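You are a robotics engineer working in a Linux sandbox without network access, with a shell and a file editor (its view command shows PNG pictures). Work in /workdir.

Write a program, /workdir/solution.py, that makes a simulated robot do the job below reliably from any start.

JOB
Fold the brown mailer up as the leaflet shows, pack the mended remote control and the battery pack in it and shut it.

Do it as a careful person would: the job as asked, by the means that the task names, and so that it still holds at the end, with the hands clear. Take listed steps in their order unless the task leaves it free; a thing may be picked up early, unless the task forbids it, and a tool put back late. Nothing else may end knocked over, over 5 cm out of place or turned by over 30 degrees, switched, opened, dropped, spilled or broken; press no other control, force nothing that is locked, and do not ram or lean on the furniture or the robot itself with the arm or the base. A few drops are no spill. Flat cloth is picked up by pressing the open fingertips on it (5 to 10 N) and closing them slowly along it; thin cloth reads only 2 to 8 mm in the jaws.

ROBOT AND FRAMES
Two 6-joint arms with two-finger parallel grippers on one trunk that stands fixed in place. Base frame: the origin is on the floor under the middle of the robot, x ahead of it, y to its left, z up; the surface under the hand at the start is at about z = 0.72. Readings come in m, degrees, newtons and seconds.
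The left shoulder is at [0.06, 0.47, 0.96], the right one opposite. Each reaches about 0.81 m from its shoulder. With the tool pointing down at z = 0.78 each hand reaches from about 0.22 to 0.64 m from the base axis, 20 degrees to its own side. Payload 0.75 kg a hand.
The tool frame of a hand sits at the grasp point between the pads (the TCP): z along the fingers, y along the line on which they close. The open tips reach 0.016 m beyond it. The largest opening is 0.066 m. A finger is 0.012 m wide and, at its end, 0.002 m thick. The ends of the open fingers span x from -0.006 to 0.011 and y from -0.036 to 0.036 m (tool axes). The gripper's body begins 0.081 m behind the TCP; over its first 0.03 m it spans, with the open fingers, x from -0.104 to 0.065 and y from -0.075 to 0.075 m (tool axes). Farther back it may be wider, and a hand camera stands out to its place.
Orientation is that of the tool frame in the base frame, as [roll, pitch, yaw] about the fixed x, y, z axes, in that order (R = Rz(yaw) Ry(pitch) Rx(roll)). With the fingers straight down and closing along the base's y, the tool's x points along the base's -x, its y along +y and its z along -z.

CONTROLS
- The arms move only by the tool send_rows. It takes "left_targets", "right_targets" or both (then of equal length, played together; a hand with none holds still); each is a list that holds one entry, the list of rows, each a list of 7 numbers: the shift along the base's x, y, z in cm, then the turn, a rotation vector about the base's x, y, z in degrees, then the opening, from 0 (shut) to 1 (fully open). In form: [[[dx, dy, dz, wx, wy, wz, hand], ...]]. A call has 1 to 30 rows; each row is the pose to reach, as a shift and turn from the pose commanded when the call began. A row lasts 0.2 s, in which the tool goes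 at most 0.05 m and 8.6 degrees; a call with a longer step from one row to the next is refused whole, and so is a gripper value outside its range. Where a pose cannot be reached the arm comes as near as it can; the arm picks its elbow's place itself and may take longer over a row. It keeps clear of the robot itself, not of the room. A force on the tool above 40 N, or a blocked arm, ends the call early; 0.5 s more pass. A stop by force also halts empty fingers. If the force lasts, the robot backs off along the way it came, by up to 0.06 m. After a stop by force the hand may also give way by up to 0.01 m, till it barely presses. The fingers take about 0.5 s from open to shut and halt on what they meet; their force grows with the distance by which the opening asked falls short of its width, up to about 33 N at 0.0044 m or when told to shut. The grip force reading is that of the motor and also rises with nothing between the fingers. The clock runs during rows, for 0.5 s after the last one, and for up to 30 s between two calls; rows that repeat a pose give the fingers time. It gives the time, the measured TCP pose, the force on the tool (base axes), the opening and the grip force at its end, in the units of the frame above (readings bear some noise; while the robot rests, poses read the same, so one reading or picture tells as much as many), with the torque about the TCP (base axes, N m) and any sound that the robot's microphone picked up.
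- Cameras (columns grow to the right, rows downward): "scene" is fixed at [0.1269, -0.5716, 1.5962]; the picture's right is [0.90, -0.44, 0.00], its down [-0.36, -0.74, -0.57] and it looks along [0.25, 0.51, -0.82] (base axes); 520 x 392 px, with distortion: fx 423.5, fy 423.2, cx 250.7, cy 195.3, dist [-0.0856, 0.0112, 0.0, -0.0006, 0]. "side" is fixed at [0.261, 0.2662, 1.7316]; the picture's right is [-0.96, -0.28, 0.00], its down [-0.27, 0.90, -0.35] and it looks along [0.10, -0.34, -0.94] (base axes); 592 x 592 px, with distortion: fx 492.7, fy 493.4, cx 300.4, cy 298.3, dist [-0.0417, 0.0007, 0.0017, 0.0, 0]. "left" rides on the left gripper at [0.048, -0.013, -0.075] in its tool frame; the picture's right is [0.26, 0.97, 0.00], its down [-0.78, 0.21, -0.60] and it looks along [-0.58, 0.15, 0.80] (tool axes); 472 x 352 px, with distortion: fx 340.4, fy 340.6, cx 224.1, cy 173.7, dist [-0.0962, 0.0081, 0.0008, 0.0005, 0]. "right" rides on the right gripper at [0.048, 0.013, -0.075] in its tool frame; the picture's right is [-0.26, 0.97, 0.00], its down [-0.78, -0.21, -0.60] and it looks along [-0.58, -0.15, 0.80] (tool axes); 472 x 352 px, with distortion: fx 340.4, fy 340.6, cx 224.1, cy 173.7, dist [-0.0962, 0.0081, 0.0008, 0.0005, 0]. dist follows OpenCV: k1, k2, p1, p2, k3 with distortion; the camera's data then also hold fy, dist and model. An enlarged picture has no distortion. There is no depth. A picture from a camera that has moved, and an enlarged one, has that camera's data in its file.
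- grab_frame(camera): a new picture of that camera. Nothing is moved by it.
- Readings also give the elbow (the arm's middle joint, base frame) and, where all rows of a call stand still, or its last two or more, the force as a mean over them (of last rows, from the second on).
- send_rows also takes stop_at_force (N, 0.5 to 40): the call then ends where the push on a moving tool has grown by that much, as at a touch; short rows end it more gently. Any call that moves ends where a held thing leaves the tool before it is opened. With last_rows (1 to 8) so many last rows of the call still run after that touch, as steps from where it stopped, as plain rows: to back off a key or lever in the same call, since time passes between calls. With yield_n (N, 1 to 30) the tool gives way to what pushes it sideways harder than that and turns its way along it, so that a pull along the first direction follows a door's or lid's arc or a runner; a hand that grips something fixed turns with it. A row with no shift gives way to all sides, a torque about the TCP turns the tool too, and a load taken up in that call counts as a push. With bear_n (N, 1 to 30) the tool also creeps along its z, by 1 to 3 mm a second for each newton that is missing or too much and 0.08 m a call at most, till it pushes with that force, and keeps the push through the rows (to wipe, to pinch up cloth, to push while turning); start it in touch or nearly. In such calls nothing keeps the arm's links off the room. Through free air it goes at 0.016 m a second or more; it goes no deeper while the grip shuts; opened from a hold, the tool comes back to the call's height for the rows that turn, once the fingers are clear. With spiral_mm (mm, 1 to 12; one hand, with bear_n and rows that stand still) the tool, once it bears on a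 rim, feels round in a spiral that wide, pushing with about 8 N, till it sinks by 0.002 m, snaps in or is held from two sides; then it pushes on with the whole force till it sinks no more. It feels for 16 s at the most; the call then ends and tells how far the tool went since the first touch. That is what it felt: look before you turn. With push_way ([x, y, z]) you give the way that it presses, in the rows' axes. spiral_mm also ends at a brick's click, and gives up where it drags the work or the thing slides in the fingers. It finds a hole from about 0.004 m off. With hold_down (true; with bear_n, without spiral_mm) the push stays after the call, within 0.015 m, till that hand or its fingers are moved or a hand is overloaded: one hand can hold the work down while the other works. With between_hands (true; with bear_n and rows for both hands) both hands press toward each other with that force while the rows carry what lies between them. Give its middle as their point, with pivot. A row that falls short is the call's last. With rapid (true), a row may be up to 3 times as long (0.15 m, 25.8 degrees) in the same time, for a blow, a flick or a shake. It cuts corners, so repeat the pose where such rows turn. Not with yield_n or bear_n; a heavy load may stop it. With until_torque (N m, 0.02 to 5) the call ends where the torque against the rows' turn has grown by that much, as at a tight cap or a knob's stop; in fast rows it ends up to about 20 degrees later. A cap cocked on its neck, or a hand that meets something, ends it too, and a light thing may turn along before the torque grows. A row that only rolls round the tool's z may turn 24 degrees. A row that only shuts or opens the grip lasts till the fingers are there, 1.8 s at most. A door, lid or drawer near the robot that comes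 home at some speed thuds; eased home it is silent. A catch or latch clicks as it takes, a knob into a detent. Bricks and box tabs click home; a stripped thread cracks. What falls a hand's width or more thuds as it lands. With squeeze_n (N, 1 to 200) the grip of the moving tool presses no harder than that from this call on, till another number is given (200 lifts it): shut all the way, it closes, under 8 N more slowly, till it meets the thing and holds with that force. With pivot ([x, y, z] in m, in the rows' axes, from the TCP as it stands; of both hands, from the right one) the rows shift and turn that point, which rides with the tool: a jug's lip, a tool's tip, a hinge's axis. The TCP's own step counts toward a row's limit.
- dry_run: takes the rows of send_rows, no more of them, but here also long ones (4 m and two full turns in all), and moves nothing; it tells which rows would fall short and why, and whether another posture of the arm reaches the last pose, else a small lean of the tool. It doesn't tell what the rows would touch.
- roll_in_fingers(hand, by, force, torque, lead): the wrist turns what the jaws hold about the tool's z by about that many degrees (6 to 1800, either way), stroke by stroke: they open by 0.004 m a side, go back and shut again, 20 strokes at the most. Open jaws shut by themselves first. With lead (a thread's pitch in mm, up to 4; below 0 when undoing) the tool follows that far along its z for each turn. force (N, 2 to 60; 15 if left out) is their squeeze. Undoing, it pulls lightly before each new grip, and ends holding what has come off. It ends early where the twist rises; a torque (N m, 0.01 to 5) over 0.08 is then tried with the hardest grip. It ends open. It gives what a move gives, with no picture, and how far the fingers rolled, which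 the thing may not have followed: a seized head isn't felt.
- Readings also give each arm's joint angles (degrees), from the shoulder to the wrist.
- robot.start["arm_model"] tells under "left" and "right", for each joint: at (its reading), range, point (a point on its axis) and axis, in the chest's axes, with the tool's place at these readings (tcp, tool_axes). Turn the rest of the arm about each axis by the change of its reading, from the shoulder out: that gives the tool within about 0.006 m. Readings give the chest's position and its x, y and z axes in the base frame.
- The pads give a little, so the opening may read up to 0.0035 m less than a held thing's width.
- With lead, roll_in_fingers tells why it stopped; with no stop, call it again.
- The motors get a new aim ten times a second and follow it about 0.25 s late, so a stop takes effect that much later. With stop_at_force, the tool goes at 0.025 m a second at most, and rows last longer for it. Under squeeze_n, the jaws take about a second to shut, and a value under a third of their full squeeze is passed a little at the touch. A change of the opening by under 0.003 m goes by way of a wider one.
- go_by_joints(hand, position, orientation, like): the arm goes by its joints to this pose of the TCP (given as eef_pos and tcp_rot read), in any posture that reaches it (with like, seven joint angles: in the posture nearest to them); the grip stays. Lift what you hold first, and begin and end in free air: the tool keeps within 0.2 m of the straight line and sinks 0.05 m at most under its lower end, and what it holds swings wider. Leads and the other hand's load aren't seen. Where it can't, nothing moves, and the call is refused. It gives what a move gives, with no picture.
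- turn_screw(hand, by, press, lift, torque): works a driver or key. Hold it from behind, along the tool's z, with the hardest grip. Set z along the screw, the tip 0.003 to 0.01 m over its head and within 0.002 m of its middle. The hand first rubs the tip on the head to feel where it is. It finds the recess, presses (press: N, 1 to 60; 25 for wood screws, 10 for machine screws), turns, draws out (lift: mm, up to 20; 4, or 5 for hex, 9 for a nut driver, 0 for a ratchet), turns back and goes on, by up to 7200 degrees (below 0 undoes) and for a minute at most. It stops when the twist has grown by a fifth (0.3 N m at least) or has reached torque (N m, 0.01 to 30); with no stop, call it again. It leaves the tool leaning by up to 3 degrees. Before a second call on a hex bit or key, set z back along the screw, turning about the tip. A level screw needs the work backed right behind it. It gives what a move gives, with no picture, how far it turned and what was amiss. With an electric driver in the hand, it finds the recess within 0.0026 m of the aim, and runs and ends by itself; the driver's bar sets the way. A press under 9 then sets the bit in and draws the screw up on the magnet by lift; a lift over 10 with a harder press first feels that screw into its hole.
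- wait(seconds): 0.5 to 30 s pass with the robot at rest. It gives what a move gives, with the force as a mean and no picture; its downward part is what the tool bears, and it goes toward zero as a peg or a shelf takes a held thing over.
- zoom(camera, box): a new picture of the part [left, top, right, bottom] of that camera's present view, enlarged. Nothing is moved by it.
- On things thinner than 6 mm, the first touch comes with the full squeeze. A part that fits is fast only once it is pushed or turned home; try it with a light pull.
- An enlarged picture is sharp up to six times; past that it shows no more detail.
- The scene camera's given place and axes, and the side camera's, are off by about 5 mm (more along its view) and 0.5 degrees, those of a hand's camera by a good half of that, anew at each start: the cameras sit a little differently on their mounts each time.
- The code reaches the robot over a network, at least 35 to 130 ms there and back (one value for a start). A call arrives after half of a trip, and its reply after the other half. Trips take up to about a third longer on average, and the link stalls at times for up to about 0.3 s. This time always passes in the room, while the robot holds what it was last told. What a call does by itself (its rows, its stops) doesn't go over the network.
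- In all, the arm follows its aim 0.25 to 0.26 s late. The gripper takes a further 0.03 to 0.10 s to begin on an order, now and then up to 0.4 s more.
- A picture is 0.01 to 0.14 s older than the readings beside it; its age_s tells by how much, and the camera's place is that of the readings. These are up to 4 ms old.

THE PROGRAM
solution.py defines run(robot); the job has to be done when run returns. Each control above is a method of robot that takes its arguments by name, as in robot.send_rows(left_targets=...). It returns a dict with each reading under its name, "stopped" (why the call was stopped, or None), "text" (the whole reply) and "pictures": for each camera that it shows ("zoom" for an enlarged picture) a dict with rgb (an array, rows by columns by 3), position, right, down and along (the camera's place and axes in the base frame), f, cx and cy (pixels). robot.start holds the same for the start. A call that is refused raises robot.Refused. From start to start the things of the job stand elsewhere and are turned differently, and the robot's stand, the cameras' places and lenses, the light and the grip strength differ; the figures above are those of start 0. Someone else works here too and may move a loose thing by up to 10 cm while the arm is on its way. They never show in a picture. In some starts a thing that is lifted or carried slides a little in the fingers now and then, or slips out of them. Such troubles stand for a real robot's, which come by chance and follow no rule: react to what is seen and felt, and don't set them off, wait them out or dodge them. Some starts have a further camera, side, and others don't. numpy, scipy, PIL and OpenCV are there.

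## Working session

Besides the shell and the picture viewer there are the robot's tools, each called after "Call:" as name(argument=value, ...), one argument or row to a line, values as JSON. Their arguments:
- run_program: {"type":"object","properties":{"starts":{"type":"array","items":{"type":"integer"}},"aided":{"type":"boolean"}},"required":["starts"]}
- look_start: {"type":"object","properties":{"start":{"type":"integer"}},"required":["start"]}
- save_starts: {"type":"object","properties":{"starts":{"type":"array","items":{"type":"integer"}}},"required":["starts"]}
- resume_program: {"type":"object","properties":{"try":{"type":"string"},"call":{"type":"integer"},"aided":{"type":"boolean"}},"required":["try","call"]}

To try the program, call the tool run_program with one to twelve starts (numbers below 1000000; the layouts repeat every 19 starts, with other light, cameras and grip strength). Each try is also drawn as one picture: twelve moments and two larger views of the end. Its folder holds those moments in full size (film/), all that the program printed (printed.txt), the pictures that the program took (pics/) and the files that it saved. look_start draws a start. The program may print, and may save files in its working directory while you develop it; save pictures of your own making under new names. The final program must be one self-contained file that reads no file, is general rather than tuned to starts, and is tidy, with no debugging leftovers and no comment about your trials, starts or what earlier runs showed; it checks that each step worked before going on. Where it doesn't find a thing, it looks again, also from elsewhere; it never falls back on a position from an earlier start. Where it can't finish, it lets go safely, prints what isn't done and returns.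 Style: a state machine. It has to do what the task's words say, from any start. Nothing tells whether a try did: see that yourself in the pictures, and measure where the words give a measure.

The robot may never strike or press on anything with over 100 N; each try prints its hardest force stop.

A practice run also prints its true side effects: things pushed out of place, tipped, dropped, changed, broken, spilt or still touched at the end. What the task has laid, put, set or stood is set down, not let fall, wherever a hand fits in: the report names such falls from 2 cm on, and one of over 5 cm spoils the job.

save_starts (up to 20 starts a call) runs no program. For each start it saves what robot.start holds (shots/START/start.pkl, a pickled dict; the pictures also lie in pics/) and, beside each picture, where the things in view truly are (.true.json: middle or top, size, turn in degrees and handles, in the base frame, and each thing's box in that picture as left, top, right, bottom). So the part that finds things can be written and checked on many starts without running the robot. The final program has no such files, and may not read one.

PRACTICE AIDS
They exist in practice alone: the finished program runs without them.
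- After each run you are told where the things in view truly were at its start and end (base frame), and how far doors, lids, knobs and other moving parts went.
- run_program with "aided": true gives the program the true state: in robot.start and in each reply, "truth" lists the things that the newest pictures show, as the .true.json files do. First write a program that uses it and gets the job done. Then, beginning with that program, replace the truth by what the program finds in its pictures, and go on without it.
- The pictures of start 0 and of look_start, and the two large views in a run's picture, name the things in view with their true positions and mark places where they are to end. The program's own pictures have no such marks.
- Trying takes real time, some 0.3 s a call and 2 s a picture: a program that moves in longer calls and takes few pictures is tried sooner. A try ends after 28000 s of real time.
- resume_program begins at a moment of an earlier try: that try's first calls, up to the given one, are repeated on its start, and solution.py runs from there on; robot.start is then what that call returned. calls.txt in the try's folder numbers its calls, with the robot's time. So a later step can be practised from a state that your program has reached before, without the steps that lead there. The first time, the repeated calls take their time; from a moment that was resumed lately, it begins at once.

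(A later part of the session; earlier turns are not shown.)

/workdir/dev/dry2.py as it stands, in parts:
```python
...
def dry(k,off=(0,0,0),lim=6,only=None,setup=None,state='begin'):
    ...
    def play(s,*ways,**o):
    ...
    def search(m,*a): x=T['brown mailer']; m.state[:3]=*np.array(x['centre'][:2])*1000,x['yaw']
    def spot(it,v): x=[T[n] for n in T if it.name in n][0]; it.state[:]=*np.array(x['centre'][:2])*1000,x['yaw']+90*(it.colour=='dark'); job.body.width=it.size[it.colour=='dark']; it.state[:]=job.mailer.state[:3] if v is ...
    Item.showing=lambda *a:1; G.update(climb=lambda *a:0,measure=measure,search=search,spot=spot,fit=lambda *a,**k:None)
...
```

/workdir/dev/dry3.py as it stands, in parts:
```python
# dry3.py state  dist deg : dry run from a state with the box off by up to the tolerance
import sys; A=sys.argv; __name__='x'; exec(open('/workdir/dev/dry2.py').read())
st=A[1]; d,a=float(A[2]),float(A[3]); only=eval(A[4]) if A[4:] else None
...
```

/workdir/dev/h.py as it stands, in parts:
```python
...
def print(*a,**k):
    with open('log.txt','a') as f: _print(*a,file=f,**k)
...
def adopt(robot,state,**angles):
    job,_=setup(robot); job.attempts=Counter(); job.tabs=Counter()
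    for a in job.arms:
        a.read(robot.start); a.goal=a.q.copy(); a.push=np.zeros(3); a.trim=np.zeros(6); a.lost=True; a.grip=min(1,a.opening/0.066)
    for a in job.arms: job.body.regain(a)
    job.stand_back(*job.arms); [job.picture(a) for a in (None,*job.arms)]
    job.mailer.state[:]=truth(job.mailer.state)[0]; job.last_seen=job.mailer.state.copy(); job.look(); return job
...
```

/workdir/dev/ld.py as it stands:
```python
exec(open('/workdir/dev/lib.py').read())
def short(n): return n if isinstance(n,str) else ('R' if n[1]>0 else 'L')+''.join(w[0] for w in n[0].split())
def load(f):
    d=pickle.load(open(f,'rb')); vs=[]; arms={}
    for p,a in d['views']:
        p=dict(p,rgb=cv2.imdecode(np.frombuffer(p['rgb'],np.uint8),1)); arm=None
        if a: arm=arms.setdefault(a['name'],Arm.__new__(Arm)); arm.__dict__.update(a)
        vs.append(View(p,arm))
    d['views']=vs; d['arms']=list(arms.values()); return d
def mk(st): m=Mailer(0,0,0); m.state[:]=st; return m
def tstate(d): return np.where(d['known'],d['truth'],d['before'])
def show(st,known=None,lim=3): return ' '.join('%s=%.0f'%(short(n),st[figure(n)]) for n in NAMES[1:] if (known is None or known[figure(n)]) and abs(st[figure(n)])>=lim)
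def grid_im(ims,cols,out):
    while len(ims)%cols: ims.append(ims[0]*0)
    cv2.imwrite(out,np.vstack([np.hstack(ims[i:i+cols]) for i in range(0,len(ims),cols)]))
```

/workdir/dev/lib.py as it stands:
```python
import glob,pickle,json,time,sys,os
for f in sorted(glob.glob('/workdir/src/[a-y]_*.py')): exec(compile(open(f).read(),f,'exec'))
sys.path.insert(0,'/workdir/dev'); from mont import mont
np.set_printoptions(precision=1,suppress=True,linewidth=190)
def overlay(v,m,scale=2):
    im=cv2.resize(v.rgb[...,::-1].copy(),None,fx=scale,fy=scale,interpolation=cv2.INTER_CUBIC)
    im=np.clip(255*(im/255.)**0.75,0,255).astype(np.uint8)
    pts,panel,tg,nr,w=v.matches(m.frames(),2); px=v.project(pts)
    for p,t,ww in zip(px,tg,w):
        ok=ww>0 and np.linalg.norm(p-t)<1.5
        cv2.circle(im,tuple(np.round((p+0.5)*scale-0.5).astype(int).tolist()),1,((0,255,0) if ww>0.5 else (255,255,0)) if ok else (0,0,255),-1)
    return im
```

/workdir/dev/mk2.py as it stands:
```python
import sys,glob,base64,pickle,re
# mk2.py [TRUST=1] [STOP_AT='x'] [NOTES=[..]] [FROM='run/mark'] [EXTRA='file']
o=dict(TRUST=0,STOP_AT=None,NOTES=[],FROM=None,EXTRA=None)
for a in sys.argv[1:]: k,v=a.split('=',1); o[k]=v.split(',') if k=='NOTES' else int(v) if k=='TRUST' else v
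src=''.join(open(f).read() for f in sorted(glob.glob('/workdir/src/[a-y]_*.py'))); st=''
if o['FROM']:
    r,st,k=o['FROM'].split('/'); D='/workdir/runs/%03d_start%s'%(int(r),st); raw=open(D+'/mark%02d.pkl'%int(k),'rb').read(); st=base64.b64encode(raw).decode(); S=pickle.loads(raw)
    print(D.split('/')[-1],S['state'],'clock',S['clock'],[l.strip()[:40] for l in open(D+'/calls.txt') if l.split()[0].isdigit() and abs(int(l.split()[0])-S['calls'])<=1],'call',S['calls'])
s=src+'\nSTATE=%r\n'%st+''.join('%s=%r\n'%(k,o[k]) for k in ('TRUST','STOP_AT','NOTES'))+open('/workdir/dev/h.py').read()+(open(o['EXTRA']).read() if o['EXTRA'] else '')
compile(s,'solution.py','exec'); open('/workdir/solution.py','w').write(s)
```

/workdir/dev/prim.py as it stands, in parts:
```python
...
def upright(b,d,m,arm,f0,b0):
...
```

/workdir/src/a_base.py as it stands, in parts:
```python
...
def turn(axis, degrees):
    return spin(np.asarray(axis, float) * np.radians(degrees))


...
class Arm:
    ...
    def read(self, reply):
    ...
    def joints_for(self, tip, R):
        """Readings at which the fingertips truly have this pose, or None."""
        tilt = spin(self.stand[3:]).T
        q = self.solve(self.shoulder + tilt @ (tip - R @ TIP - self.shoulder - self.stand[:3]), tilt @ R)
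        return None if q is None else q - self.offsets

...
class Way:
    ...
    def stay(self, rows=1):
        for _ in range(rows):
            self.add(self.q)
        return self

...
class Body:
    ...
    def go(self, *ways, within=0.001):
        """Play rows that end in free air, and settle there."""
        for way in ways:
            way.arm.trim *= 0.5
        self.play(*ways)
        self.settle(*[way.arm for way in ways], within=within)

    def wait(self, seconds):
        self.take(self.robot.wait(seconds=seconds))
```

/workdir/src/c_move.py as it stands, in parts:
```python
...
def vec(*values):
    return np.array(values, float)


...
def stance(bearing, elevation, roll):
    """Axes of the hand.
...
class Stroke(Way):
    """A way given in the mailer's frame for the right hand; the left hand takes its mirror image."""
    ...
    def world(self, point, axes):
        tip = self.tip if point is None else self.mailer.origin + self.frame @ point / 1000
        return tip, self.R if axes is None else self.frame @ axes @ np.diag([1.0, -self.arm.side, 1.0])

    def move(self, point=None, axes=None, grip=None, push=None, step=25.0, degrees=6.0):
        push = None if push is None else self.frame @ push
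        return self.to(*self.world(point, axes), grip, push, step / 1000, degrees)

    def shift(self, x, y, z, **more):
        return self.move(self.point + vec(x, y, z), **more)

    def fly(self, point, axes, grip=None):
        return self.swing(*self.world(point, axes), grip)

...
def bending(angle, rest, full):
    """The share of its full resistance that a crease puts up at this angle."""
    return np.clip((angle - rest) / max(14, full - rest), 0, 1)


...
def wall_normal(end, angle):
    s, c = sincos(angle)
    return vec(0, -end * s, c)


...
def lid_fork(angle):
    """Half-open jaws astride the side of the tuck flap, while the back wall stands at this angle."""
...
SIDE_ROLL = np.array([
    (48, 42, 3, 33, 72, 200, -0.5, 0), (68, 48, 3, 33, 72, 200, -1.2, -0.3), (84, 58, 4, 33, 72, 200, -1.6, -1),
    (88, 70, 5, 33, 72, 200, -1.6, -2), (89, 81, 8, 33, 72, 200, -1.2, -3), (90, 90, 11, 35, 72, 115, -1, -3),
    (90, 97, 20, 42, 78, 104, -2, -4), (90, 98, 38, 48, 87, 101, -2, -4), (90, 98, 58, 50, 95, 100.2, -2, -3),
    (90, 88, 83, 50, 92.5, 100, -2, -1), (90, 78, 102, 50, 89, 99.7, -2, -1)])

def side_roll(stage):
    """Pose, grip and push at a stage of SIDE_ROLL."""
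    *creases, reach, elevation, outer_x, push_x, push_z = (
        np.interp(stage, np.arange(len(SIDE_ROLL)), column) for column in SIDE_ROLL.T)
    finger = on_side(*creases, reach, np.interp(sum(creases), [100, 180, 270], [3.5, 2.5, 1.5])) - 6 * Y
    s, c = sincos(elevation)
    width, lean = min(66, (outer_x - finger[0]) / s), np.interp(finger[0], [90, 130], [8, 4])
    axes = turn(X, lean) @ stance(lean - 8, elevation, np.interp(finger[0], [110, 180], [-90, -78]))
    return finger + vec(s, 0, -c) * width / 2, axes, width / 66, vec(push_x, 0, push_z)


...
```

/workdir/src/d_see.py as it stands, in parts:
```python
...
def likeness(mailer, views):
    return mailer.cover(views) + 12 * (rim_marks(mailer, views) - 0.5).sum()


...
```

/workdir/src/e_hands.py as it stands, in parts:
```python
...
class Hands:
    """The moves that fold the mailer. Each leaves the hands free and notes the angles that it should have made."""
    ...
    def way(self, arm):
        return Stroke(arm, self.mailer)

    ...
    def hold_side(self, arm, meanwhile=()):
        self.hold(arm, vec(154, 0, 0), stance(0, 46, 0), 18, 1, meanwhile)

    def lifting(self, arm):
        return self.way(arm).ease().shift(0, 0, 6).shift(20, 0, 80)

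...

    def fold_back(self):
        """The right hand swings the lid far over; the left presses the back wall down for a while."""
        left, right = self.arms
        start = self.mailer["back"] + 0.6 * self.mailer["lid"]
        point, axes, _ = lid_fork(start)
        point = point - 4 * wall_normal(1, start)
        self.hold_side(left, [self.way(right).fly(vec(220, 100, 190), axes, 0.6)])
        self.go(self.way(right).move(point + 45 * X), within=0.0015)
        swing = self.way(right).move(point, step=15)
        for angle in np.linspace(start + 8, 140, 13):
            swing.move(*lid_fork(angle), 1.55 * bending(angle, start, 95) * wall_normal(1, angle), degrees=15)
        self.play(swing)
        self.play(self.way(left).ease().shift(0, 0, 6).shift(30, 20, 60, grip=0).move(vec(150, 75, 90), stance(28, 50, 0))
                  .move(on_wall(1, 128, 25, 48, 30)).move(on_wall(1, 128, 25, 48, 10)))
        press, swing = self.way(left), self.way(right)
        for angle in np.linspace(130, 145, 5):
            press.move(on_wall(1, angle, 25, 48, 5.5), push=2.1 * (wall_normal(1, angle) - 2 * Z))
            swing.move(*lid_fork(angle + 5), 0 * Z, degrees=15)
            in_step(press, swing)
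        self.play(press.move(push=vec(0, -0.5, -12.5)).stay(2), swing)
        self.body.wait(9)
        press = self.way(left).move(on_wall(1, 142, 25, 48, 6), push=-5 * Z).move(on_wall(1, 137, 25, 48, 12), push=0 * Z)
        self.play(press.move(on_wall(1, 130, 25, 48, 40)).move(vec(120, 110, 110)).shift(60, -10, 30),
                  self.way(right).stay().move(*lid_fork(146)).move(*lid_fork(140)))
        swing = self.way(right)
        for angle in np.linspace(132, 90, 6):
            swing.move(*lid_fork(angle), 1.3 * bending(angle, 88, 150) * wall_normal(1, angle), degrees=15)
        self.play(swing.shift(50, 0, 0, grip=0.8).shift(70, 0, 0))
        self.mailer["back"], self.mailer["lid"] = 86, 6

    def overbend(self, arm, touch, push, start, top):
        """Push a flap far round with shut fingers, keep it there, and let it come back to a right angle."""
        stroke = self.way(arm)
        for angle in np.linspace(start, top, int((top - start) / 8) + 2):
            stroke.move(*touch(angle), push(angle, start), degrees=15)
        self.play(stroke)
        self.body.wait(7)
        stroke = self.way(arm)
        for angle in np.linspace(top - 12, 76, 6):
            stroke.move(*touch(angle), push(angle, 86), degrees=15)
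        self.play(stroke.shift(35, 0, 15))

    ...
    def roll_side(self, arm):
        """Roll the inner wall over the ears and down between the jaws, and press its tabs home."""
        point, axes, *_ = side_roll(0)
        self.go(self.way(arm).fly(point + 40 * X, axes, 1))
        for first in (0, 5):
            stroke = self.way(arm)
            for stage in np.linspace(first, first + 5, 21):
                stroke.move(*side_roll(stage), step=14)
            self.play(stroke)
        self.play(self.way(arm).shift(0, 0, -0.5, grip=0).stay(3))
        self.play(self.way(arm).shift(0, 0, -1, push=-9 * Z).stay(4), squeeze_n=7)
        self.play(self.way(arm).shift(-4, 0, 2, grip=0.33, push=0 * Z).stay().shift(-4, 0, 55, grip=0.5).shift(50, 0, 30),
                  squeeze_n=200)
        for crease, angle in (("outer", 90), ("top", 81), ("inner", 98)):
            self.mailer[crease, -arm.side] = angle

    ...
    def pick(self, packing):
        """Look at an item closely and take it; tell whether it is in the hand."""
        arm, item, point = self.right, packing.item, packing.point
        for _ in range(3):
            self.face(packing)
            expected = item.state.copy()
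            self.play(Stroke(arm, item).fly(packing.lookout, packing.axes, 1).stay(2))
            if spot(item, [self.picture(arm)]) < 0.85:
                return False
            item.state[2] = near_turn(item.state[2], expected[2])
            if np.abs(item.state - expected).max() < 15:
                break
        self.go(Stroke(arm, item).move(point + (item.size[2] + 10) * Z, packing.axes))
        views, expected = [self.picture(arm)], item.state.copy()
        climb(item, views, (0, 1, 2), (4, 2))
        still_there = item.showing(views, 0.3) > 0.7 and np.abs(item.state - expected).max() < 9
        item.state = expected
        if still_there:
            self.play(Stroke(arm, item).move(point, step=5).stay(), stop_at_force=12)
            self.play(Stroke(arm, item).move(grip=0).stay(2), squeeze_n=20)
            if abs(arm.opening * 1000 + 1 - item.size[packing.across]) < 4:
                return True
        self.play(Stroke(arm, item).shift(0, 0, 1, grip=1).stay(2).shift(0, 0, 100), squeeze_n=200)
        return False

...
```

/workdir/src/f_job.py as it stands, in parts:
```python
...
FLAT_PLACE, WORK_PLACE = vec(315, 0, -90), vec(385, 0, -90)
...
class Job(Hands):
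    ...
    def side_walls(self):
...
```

```bash
cd /workdir; python3 - <<'E'
p='src/e_hands.py'; s=open(p).read()
i=s.index('    def fold_back(self):'); j=s.index('    def overbend(')
s=s[:i]+'''    def fold_back(self):
        """Swing the lid far over and keep it there a while, so that the back wall springs back to upright."""
        left, right = self.arms
        start = self.mailer["back"] + 0.6 * self.mailer["lid"]
        point, axes, _ = lid_fork(start)
        point = point - 4 * wall_normal(1, start)
        self.hold_side(left, [self.way(right).fly(vec(220, 100, 190), axes, 0.6)])
        self.go(self.way(right).move(point + 45 * X), within=0.0015)
        swing = self.way(right).move(point, step=15)
        for angle in np.linspace(start + 8, 155, 15):
            swing.move(*lid_fork(angle), 1.7 * bending(angle, start, 110) * wall_normal(1, angle), degrees=15)
        self.play(swing)
        self.body.wait(14)
        swing = self.way(right)
        for angle in np.linspace(146, 90, 8):
            swing.move(*lid_fork(angle), 1.3 * bending(angle, 88, 150) * wall_normal(1, angle), degrees=15)
        self.play(swing.shift(50, 0, 0, grip=0.8).shift(70, 0, 0))
        self.play(self.lifting(left))
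        self.mailer["back"], self.mailer["lid"] = 86, 6

'''+s[j:]
open(p,'w').write(s)
s=open('dev/dry2.py').read()
s=s.replace("it.state[:]=job.mailer.state[:3] if v is job.views else it.state; return True","return True")
open('dev/dry2.py','w').write(s)
E
time python3 dev/dry2.py "[0]" "(0,0,0)" 8 "['fold_back','pick','put','find']"; cat dev/dry3.py
```

```text
0 back_wall>fold_back 215 of 33 {'rroom': (7, 2, '[ 22.  63.  64. 107.  64. 101.]')}
0 pack>put 361 of 12 {'r:lid': (4, 11, 'rail')}
0 pack>put 363 of 19 {'r:front': (3, 2, 'fing'), 'r:lid': (4, 2, 'rail')}
The mailer is folded, packed and shut.
0 563 s
# dry3.py state  dist deg : dry run from a state with the box off by up to the tolerance
import sys; A=sys.argv; __name__='x'; exec(open('/workdir/dev/dry2.py').read())
st=A[1]; d,a=float(A[2]),float(A[3]); only=eval(A[4]) if A[4:] else None
def mkset(off):
    def setup(job):
        m=job.mailer; m.state[:3]=WORK_PLACE+off; job.bring_to=lambda *a:None; order=['ears','side walls','pack','lid flaps','shut','retry']; n=order.index(st)
        m['front']=m['back']=86; m['lid']=3
        for s in (1,-1):
            m['top',s]=12
            if n>0: m['front ear',s]=m['back ear',s]=88
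            if n>1: m['outer',s],m['top',s],m['inner',s]=90,81,98; m['front']=89
            if n>3: m['wing',s]=87; m['flap']=55
        if n>4: m['lid']=54; m['back']=91
        job.tabs.update(left=2,right=2); job.stand_back(*job.arms)
    return setup
for off in [(d,0,a),(d,0,-a),(-d,0,a),(-d,0,-a),(0,d,a),(0,d,-a),(0,-d,a),(0,-d,-a)]:
    print(off,end=' '); dry(0,(0,0,0),2,only,mkset(np.array(off)),st.replace('retry','shut'))
real	0m6.177s
user	0m6.266s
sys	0m0.081s
```

```bash
cd /workdir; python3 - <<'E'
p='src/c_move.py'; s=open(p).read()
s=s.replace('''

def side_roll(stage):
    """Pose, grip and push at a stage of SIDE_ROLL."""
    *creases, reach, elevation, outer_x, push_x, push_z = (
        np.interp(stage, np.arange(len(SIDE_ROLL)), column) for column in SIDE_ROLL.T)
''','''# The same for a wall that has been rolled in and has sprung out again.
SIDE_REROLL = np.array([
    (52, 55, 43, 36, 72, 152, 0, 0), (52, 62, 66, 40, 72, 138, -0.5, -1.5), (70, 62, 62, 42, 72, 116, -2, -2),
    (88, 68, 60, 46, 78, 102, -2.5, -3), *SIDE_ROLL[7:]])


def side_roll(table, share):
    """Pose, grip and push at that share of the way through one of these tables."""
    *creases, reach, elevation, outer_x, push_x, push_z = (
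        np.interp(share, np.linspace(0, 1, len(table)), column) for column in table.T)
''')
open(p,'w').write(s)
p='src/e_hands.py'; s=open(p).read()
s=s.replace('''        point, axes, *_ = side_roll(0)
        self.go(self.way(arm).fly(point + 40 * X, axes, 1))
        for first in (0, 5):
            stroke = self.way(arm)
            for stage in np.linspace(first, first + 5, 21):
                stroke.move(*side_roll(stage), step=14)
            self.play(stroke)
''','''        sprung = sum(self.mailer[crease, -arm.side] for crease in ("outer", "top", "inner")) > 130
        table = SIDE_REROLL if sprung else SIDE_ROLL
        point, axes, *_ = side_roll(table, 0)
        self.go(self.way(arm).fly(point + 40 * X, axes, 1))
        for first in (0, 0.5):
            stroke = self.way(arm)
            for share in np.linspace(first, first + 0.5, 21):
                stroke.move(*side_roll(table, share), step=14)
            self.play(stroke)
''')
open(p,'w').write(s)
E
cat > /tmp/x1.py <<'E'
good=Hands.roll_side
def bad(self, arm):
        point, axes, *_ = side_roll(SIDE_ROLL,0)
        self.go(self.way(arm).fly(point + 40 * X, axes, 1))
        for first,last in ((0, 5),(5,9.3)):
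            stroke = self.way(arm)
            for stage in np.linspace(first, last, 21):
                stroke.move(*side_roll(SIDE_ROLL,stage/10), step=14)
            self.play(stroke)
        self.body.wait(5)
        self.play(self.way(arm).shift(-4, 0, 2, grip=0.45, push=0 * Z).stay().shift(-4, 0, 55, grip=0.5).shift(50, 0, 30),
                  squeeze_n=200)
@fin
def run(robot):
    job=adopt(robot,'side walls')
    for k in range(2):
        Hands.roll_side=bad; job.side_walls(); Hands.roll_side=good; job.side_walls()
E
python3 dev/mk2.py FROM=78/0/15 NOTES=roll_side,bad EXTRA=/tmp/x1.py
```

```text
078_start0 walls_upright clock 329.0 ['148 329.1 s grab_frame', '149 329.2 s grab_frame', '150 332.1 s send_rows'] call 149
```

Call:
resume_program(
  try="070_start0",
  call=152,
  aided=true,
)

```text
start 0: the program ran to its end; ended at 479 s after 42 calls; force stops 1, the hardest at 40 N; side effects: post box front is still touched; post box right side is still touched; post box right roll is still touched; post box right inner is still touched; picture: runs/083_start0/film.png
truly, at the start (base frame, m): brown mailer middle [0.339, 0.045, 0.721], turned -97.0 degrees; mended remote control middle [0.27, -0.321, 0.728], turned -86.0 degrees; brown mailer inside top [0.343, 0.044, 0.723], turned -97.0 degrees; battery pack middle [0.475, -0.362, 0.728], turned -88.0 degrees; brown mailer back wall middle [0.428, 0.034, 0.721], turned to -0.0 degrees (shut 90.0, open 0.0); brown mailer front wall middle [0.25, 0.055, 0.721], turned to 0.0 degrees (shut 90.0, open 0.0); brown mailer left outer wall middle [0.354, 0.173, 0.721], turned to -0.0 degrees (shut 90.0, open 0.0); brown mailer right outer wall middle [0.324, -0.083, 0.721],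 turned to -0.0 degrees (shut 90.0, open 0.0); brown mailer left back ear middle [0.441, 0.155, 0.721], turned to 0.0 degrees (shut 90.0, open 0.0); brown mailer right back ear middle [0.412, -0.086, 0.721], turned to 0.0 degrees (shut 90.0, open 0.0); brown mailer left front ear middle [0.265, 0.175, 0.721], turned to -0.0 degrees (shut 90.0, open 0.0); brown mailer left wall top middle [0.358, 0.206, 0.721], turned to 0.0 degrees (shut 90.0, open 0.0); brown mailer right front ear middle [0.237, -0.065, 0.721], turned to -0.0 degrees (shut 90.0, open 0.0); brown mailer lid middle [0.515, 0.024, 0.721], turned to -0.0 degrees (shut 90.0, open 0.0); brown mailer right wall top middle [0.32, -0.117, 0.721], turned to 0.0 degrees (shut 90.0, open 0.0); brown mailer right inner wall middle [0.316, -0.15, 0.721], turned to 0.0 degrees (shut 90.0, open 0.0)
truly, at the end (base frame, m): brown mailer middle [0.365, 0.011, 0.722], turned -86.0 degrees; mended remote control middle [0.27, -0.321, 0.728], turned -86.0 degrees; brown mailer inside top [0.369, 0.011, 0.723], turned -86.0 degrees; battery pack middle [0.475, -0.362, 0.728], turned -88.0 degrees; brown mailer right inner wall middle [0.371, -0.077, 0.794], turned to 91.9 degrees (shut 90.0, open 0.0); brown mailer right wall top middle [0.374, -0.105, 0.784], turned to 1.0 degrees (shut 90.0, open 0.0); brown mailer right outer wall middle [0.373, -0.096, 0.751], turned to 73.8 degrees (shut 90.0, open 0.0); brown mailer right front ear middle [0.339, -0.087, 0.751], turned to 88.2 degrees (shut 90.0, open 0.0); brown mailer right back ear middle [0.407, -0.083, 0.752], turned to 87.4 degrees (shut 90.0, open 0.0); brown mailer front wall middle [0.306, 0.006, 0.752], turned to 89.2 degrees (shut 90.0, open 0.0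); brown mailer left front ear middle [0.325, 0.104, 0.751], turned to 87.7 degrees (shut 90.0, open 0.0); brown mailer right lid wing middle [0.44, -0.094, 0.841], turned to -1.0 degrees (shut 90.0, open 0.0); brown mailer left back ear middle [0.393, 0.11, 0.752], turned to 85.1 degrees (shut 90.0, open 0.0); brown mailer back wall middle [0.426, 0.015, 0.752], turned to 86.2 degrees (shut 90.0, open 0.0); brown mailer left outer wall middle [0.356, 0.139, 0.722], turned to 0.1 degrees (shut 90.0, open 0.0); brown mailer lid middle [0.432, 0.016, 0.84], turned to 0.1 degrees (shut 90.0, open 0.0)
truly, parts that move: brown mailer back wall turns from 90 (shut) to 0 (open) degrees: -0 at the start, -0 to 92.2 on the way, 86.2 at the end; brown mailer front wall turns from 90 (shut) to 0 (open) degrees: 0 at the start, 0 to 89.9 on the way, 89.2 at the end; brown mailer left outer wall turns from 90 (shut) to 0 (open) degrees: -0 at the start, -0 to 0.1 on the way, 0.1 at the end; brown mailer right outer wall turns from 90 (shut) to 0 (open) degrees: -0 at the start, -0 to 90.4 on the way, 73.8 at the end; brown mailer left back ear turns from 90 (shut) to 0 (open) degrees: 0 at the start, 0 to 85.2 on the way, 85.1 at the end; brown mailer right back ear turns from 90 (shut) to 0 (open) degrees: 0 at the start, 0 to 129.7 on the way, 87.4 at the end; brown mailer left front ear turns from 90 (shut) to 0 (open) degrees: -0 at the start, -0 to 87.8 on the way, 87.7 at the end; brown mailer left wall top turns from 90 (shut) to 0 (open) degrees: 0 at the start, 0 to 15.4 on the way, 15.4 at the end
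look01 390s [366.5  -0.2 -88.7] front=85 back=86 | err [-0.3 -0.5  0.2] Rw=-4 q0.98 
-- m1 side_walls (call 158)
look02 418s [365.7   5.7 -87. ] front=90 Ro=50 | err [-0.   1.7  0.1] Lw=-5 q0.88 
     bad:1887 r miss [-0.6  0.6 -2. ] F [ 3.7 -2.4  3.3] op 60.6 box [-0.2 -1.8 -0.2] Ro=90 Rt=92 Ri=10
     bad:1887 r miss [0.5 4.3 5.3] F [1.6 0.7 6.3] op 16.1 box [ 0.1 -1.3 -0. ] Ro=90 Rt=73 Ri=98
     bad:1889 r miss [-0.3 -0.9 -1.5] F [-3.8  2.4 -1.8] op 33.2 box [-0.3 -1.6 -0.3] Ri=57
look03 452s [365.2   5.8 -87.3] front=85 Ro=52 Rt=56 Ri=57 | err [-0.1 -0.7  0.1] Ro=28 Ri=-55 Lw=-4 q0.83 
     roll_side:1400 r miss [-1.2 11.2 21.9] F [ 19.8 -11.6  29. ] op 48.0 box [0.9 7.2 1.3] back=92 Rbe=130 Rt=13 Ri=103
   STOP stopped in row 5 (right hand): the force on the tool passed its limit at 40
Traceback (most recent call last):
  File "solution.py", line 1874, in run
    try: f(robot)
         ~^^^^^^^
  File "solution.py", line 1895, in run
    Hands.roll_side=bad; job.side_walls(); Hands.roll_side=good; job.side_walls()
                                                                 ~~~~~~~~~~~~~~^^
  File "solution.py", line 1842, in w_
    def w_(s,f=getattr(Job,n_),n=n_): mark(s,n); return f(s)
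                                                        ~^^^
  File "solution.py", line 1665, in side_walls
    self.roll_side(arm)
    ~~~~~~~~~~~~~~^^^^^
  File "solution.py", line 1400, in roll_side
    self.play(stroke)
    ~~~~~~~~~^^^^^^^^
  File "solution.py", line 1849, in play
    _play(s,*ways,**o); st=[f for f in traceback.extract_stack() if f.name in NOTES]
    ~~~~~^^^^^^^^^^^^^
  File "solution.py", line 352, in play
    first += self.send(ways, first, **options)
             ~~~~~~~~~^^^^^^^^^^^^^^^^^^^^^^^^
  File "solution.py", line 328, in send
    self.resume(aims, stop)
    ~~~~~~~~~~~^^^^^^^^^^^^
  File "solution.py", line 339, in resume
    raise Trouble(stop)
<run_path>.Trouble: stopped in row 5 (right hand): the force on the tool passed its limit at 40 N (the readings are from after the stop); the commanded pose is now the measured one
```

```bash
cd /workdir; cat > /tmp/a.py <<'E'
exec(open('/workdir/dev/ld.py').read())
d=load('runs/083_start0/look03.pkl'); print(show(d['got']),'\n',show(d['before']),'\n',show(d['earlier']),'\n',show(tstate(d)))
ims=[overlay(v,mk(s),1) for s in (d['got'],tstate(d)) for v in d['views']]
print([likeness(mk(s),d['views']) for s in (d['got'],tstate(d))])
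fs=sorted(glob.glob('runs/083_start0/film/*.png')); print(fs)
ims+=[cv2.resize(cv2.imread(f),(472,352)) for f in fs[-2:]]
grid_im(ims,2,'view/a.png')
E
python3 /tmp/a.py
```

```text
front=85 back=84 Rfe=87 Rbe=88 Rw=-4 Ro=79 Rt=53 Lfe=88 Lbe=87 Lt=15 
 front=89 back=84 Rfe=87 Rbe=88 Ro=48 Rt=52 Ri=4 Lfe=88 Lbe=87 Lw=-3 Lt=15 
 front=89 back=84 Rfe=87 Rbe=88 Ro=48 Rt=52 Ri=4 Lfe=88 Lbe=87 Lw=-3 Lt=15 
 front=85 back=84 Rfe=87 Rbe=88 Ro=52 Rt=56 Ri=57 Lfe=88 Lbe=85 Lt=15
[np.float64(70031.0253966016), np.float64(72413.35285291851)]
['runs/083_start0/film/00_383s.png', 'runs/083_start0/film/01_383s.png', 'runs/083_start0/film/02_389s.png', 'runs/083_start0/film/03_389s.png', 'runs/083_start0/film/04_409s.png', 'runs/083_start0/film/05_409s.png', 'runs/083_start0/film/06_433s.png', 'runs/083_start0/film/07_433s.png', 'runs/083_start0/film/08_464s.png', 'runs/083_start0/film/09_464s.png', 'runs/083_start0/film/10_479s.png', 'runs/083_start0/film/11_479s.png']
```

View /workdir/view/a.png

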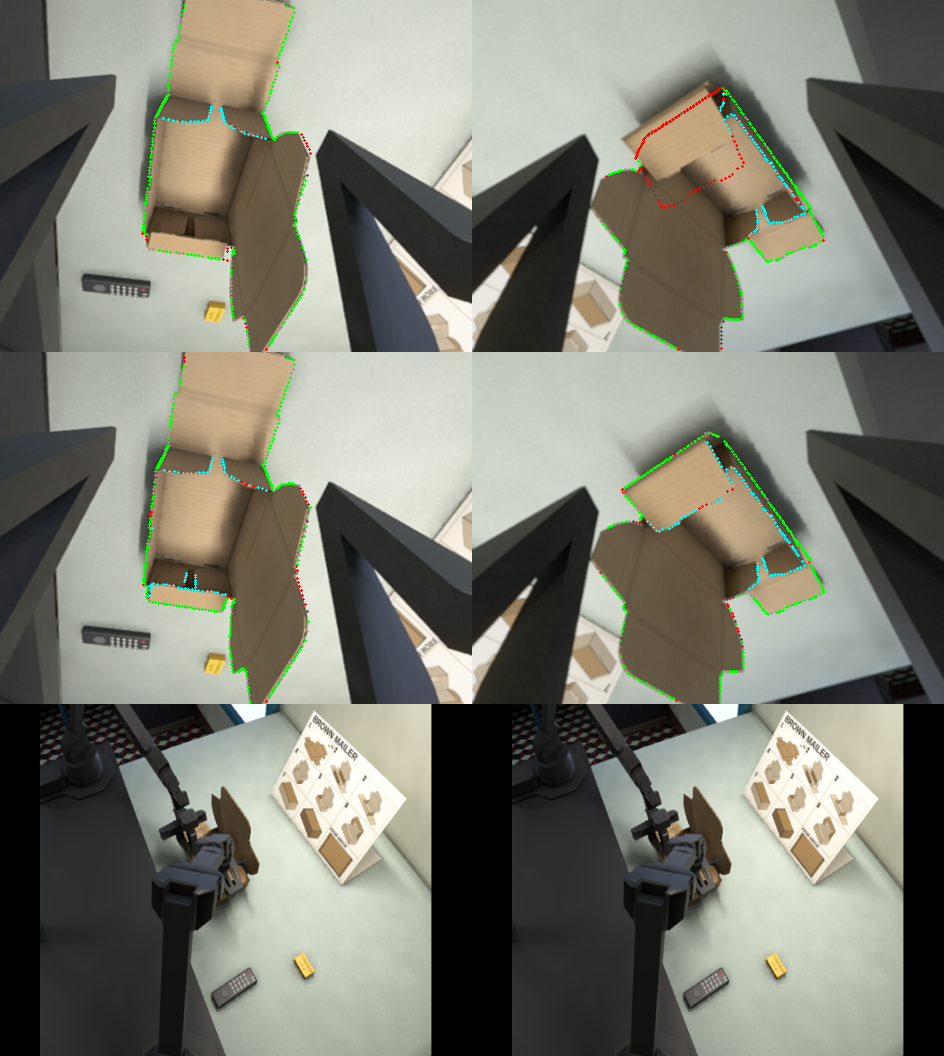

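```bash
cd /workdir; cat > /tmp/a.py <<'E'
exec(open('/workdir/dev/ld.py').read())
d=load('runs/083_start0/look03.pkl'); arm=d['arms'][1]; m=mk(d['truth']*0); 
for off in ((0,0,0),(20,0,7),(-20,0,-7),(0,20,-7),(0,-20,7)):
  m.state[:3]=WORK_PLACE+off; s=Stroke(arm,m); print(off)
  for b,roll in ((0,-90),(0,-78),(0,-70),(-10,-80),(10,-90),(10,-80)):
    print(b,roll,[np.degrees(arm.joints_for(*s.world(vec(120,-6,58),turn(X,8)@stance(b,el,roll)))[[3,5]]).round().tolist() for el in (50,55,60,65,72,80)])
E
python3 /tmp/a.py
```

```text
(0, 0, 0)
0 -90 [[87.0, 134.0], [73.0, 149.0], [56.0, 168.0], [37.0, -172.0], [16.0, -150.0], [1.0, -134.0]]
0 -78 [[86.0, 146.0], [73.0, 161.0], [55.0, 180.0], [37.0, -160.0], [16.0, -138.0], [1.0, -122.0]]
0 -70 [[86.0, 154.0], [73.0, 169.0], [55.0, -172.0], [37.0, -152.0], [16.0, -130.0], [1.0, -114.0]]
-10 -80 [[107.0, 134.0], [90.0, 152.0], [64.0, 180.0], [35.0, -150.0], [11.0, -125.0], [-2.0, -111.0]]
10 -90 [[71.0, 140.0], [61.0, 151.0], [49.0, 165.0], [36.0, 179.0], [18.0, -162.0], [3.0, -146.0]]
10 -80 [[71.0, 150.0], [61.0, 161.0], [49.0, 175.0], [36.0, -171.0], [18.0, -152.0], [3.0, -136.0]]
(20, 0, 7)
0 -90 [[70.0, 142.0], [60.0, 153.0], [49.0, 166.0], [36.0, 179.0], [19.0, -163.0], [5.0, -148.0]]
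0 -78 [[70.0, 154.0], [60.0, 165.0], [48.0, 178.0], [36.0, -168.0], [19.0, -151.0], [5.0, -136.0]]
0 -70 [[70.0, 162.0], [60.0, 173.0], [48.0, -174.0], [36.0, -160.0], [19.0, -143.0], [5.0, -128.0]]
-10 -80 [[84.0, 148.0], [71.0, 162.0], [54.0, 180.0], [37.0, -162.0], [17.0, -141.0], [3.0, -126.0]]
10 -90 [[59.0, 144.0], [52.0, 152.0], [43.0, 162.0], [34.0, 172.0], [20.0, -174.0], [6.0, -159.0]]
10 -80 [[59.0, 154.0], [52.0, 163.0], [43.0, 172.0], [34.0, -178.0], [20.0, -163.0], [6.0, -149.0]]
(-20, 0, -7)
0 -90 [[110.0, 120.0], [93.0, 139.0], [65.0, 169.0], [33.0, -158.0], [8.0, -132.0], [-4.0, -119.0]]
0 -78 [[110.0, 133.0], [93.0, 151.0], [64.0, -178.0], [33.0, -146.0], [8.0, -120.0], [-4.0, -107.0]]
0 -70 [[110.0, 141.0], [93.0, 160.0], [64.0, -170.0], [33.0, -138.0], [8.0, -112.0], [-4.0, -99.0]]
-10 -80 [[138.0, 114.0], [125.0, 129.0], [79.0, 176.0], [22.0, -126.0], [-0.0, -103.0], [-7.0, -95.0]]
10 -90 [[88.0, 132.0], [74.0, 148.0], [56.0, 168.0], [36.0, -171.0], [14.0, -148.0], [-1.0, -132.0]]
10 -80 [[88.0, 142.0], [74.0, 158.0], [56.0, 178.0], [36.0, -161.0], [14.0, -138.0], [-1.0, -122.0]]
(0, 20, -7)
0 -90 [[102.0, 130.0], [81.0, 152.0], [53.0, -179.0], [28.0, -153.0], [8.0, -131.0], [-3.0, -120.0]]
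0 -78 [[101.0, 142.0], [81.0, 164.0], [53.0, -166.0], [28.0, -140.0], [8.0, -119.0], [-3.0, -108.0]]
0 -70 [[101.0, 150.0], [81.0, 172.0], [52.0, -158.0], [27.0, -132.0], [7.0, -111.0], [-3.0, -100.0]]
-10 -80 [[130.0, 122.0], [108.0, 146.0], [54.0, -159.0], [17.0, -121.0], [0.0, -104.0], [-6.0, -97.0]]
10 -90 [[81.0, 140.0], [67.0, 156.0], [49.0, 175.0], [31.0, -166.0], [12.0, -146.0], [-1.0, -132.0]]
10 -80 [[81.0, 150.0], [66.0, 166.0], [48.0, -175.0], [31.0, -156.0], [12.0, -136.0], [-1.0, -122.0]]
(0, -20, 7)
0 -90 [[75.0, 136.0], [65.0, 147.0], [53.0, 160.0], [40.0, 174.0], [22.0, -166.0], [5.0, -148.0]]
0 -78 [[75.0, 148.0], [65.0, 159.0], [53.0, 172.0], [40.0, -174.0], [22.0, -154.0], [5.0, -136.0]]
0 -70 [[75.0, 156.0], [65.0, 167.0], [53.0, 180.0], [40.0, -166.0], [22.0, -146.0], [5.0, -128.0]]
-10 -80 [[90.0, 140.0], [78.0, 154.0], [62.0, 171.0], [43.0, -168.0], [20.0, -144.0], [3.0, -126.0]]
10 -90 [[63.0, 139.0], [55.0, 147.0], [47.0, 157.0], [37.0, 168.0], [22.0, -176.0], [7.0, -160.0]]
10 -80 [[63.0, 149.0], [55.0, 157.0], [47.0, 167.0], [37.0, 178.0], [22.0, -166.0], [6.0, -150.0]]
```

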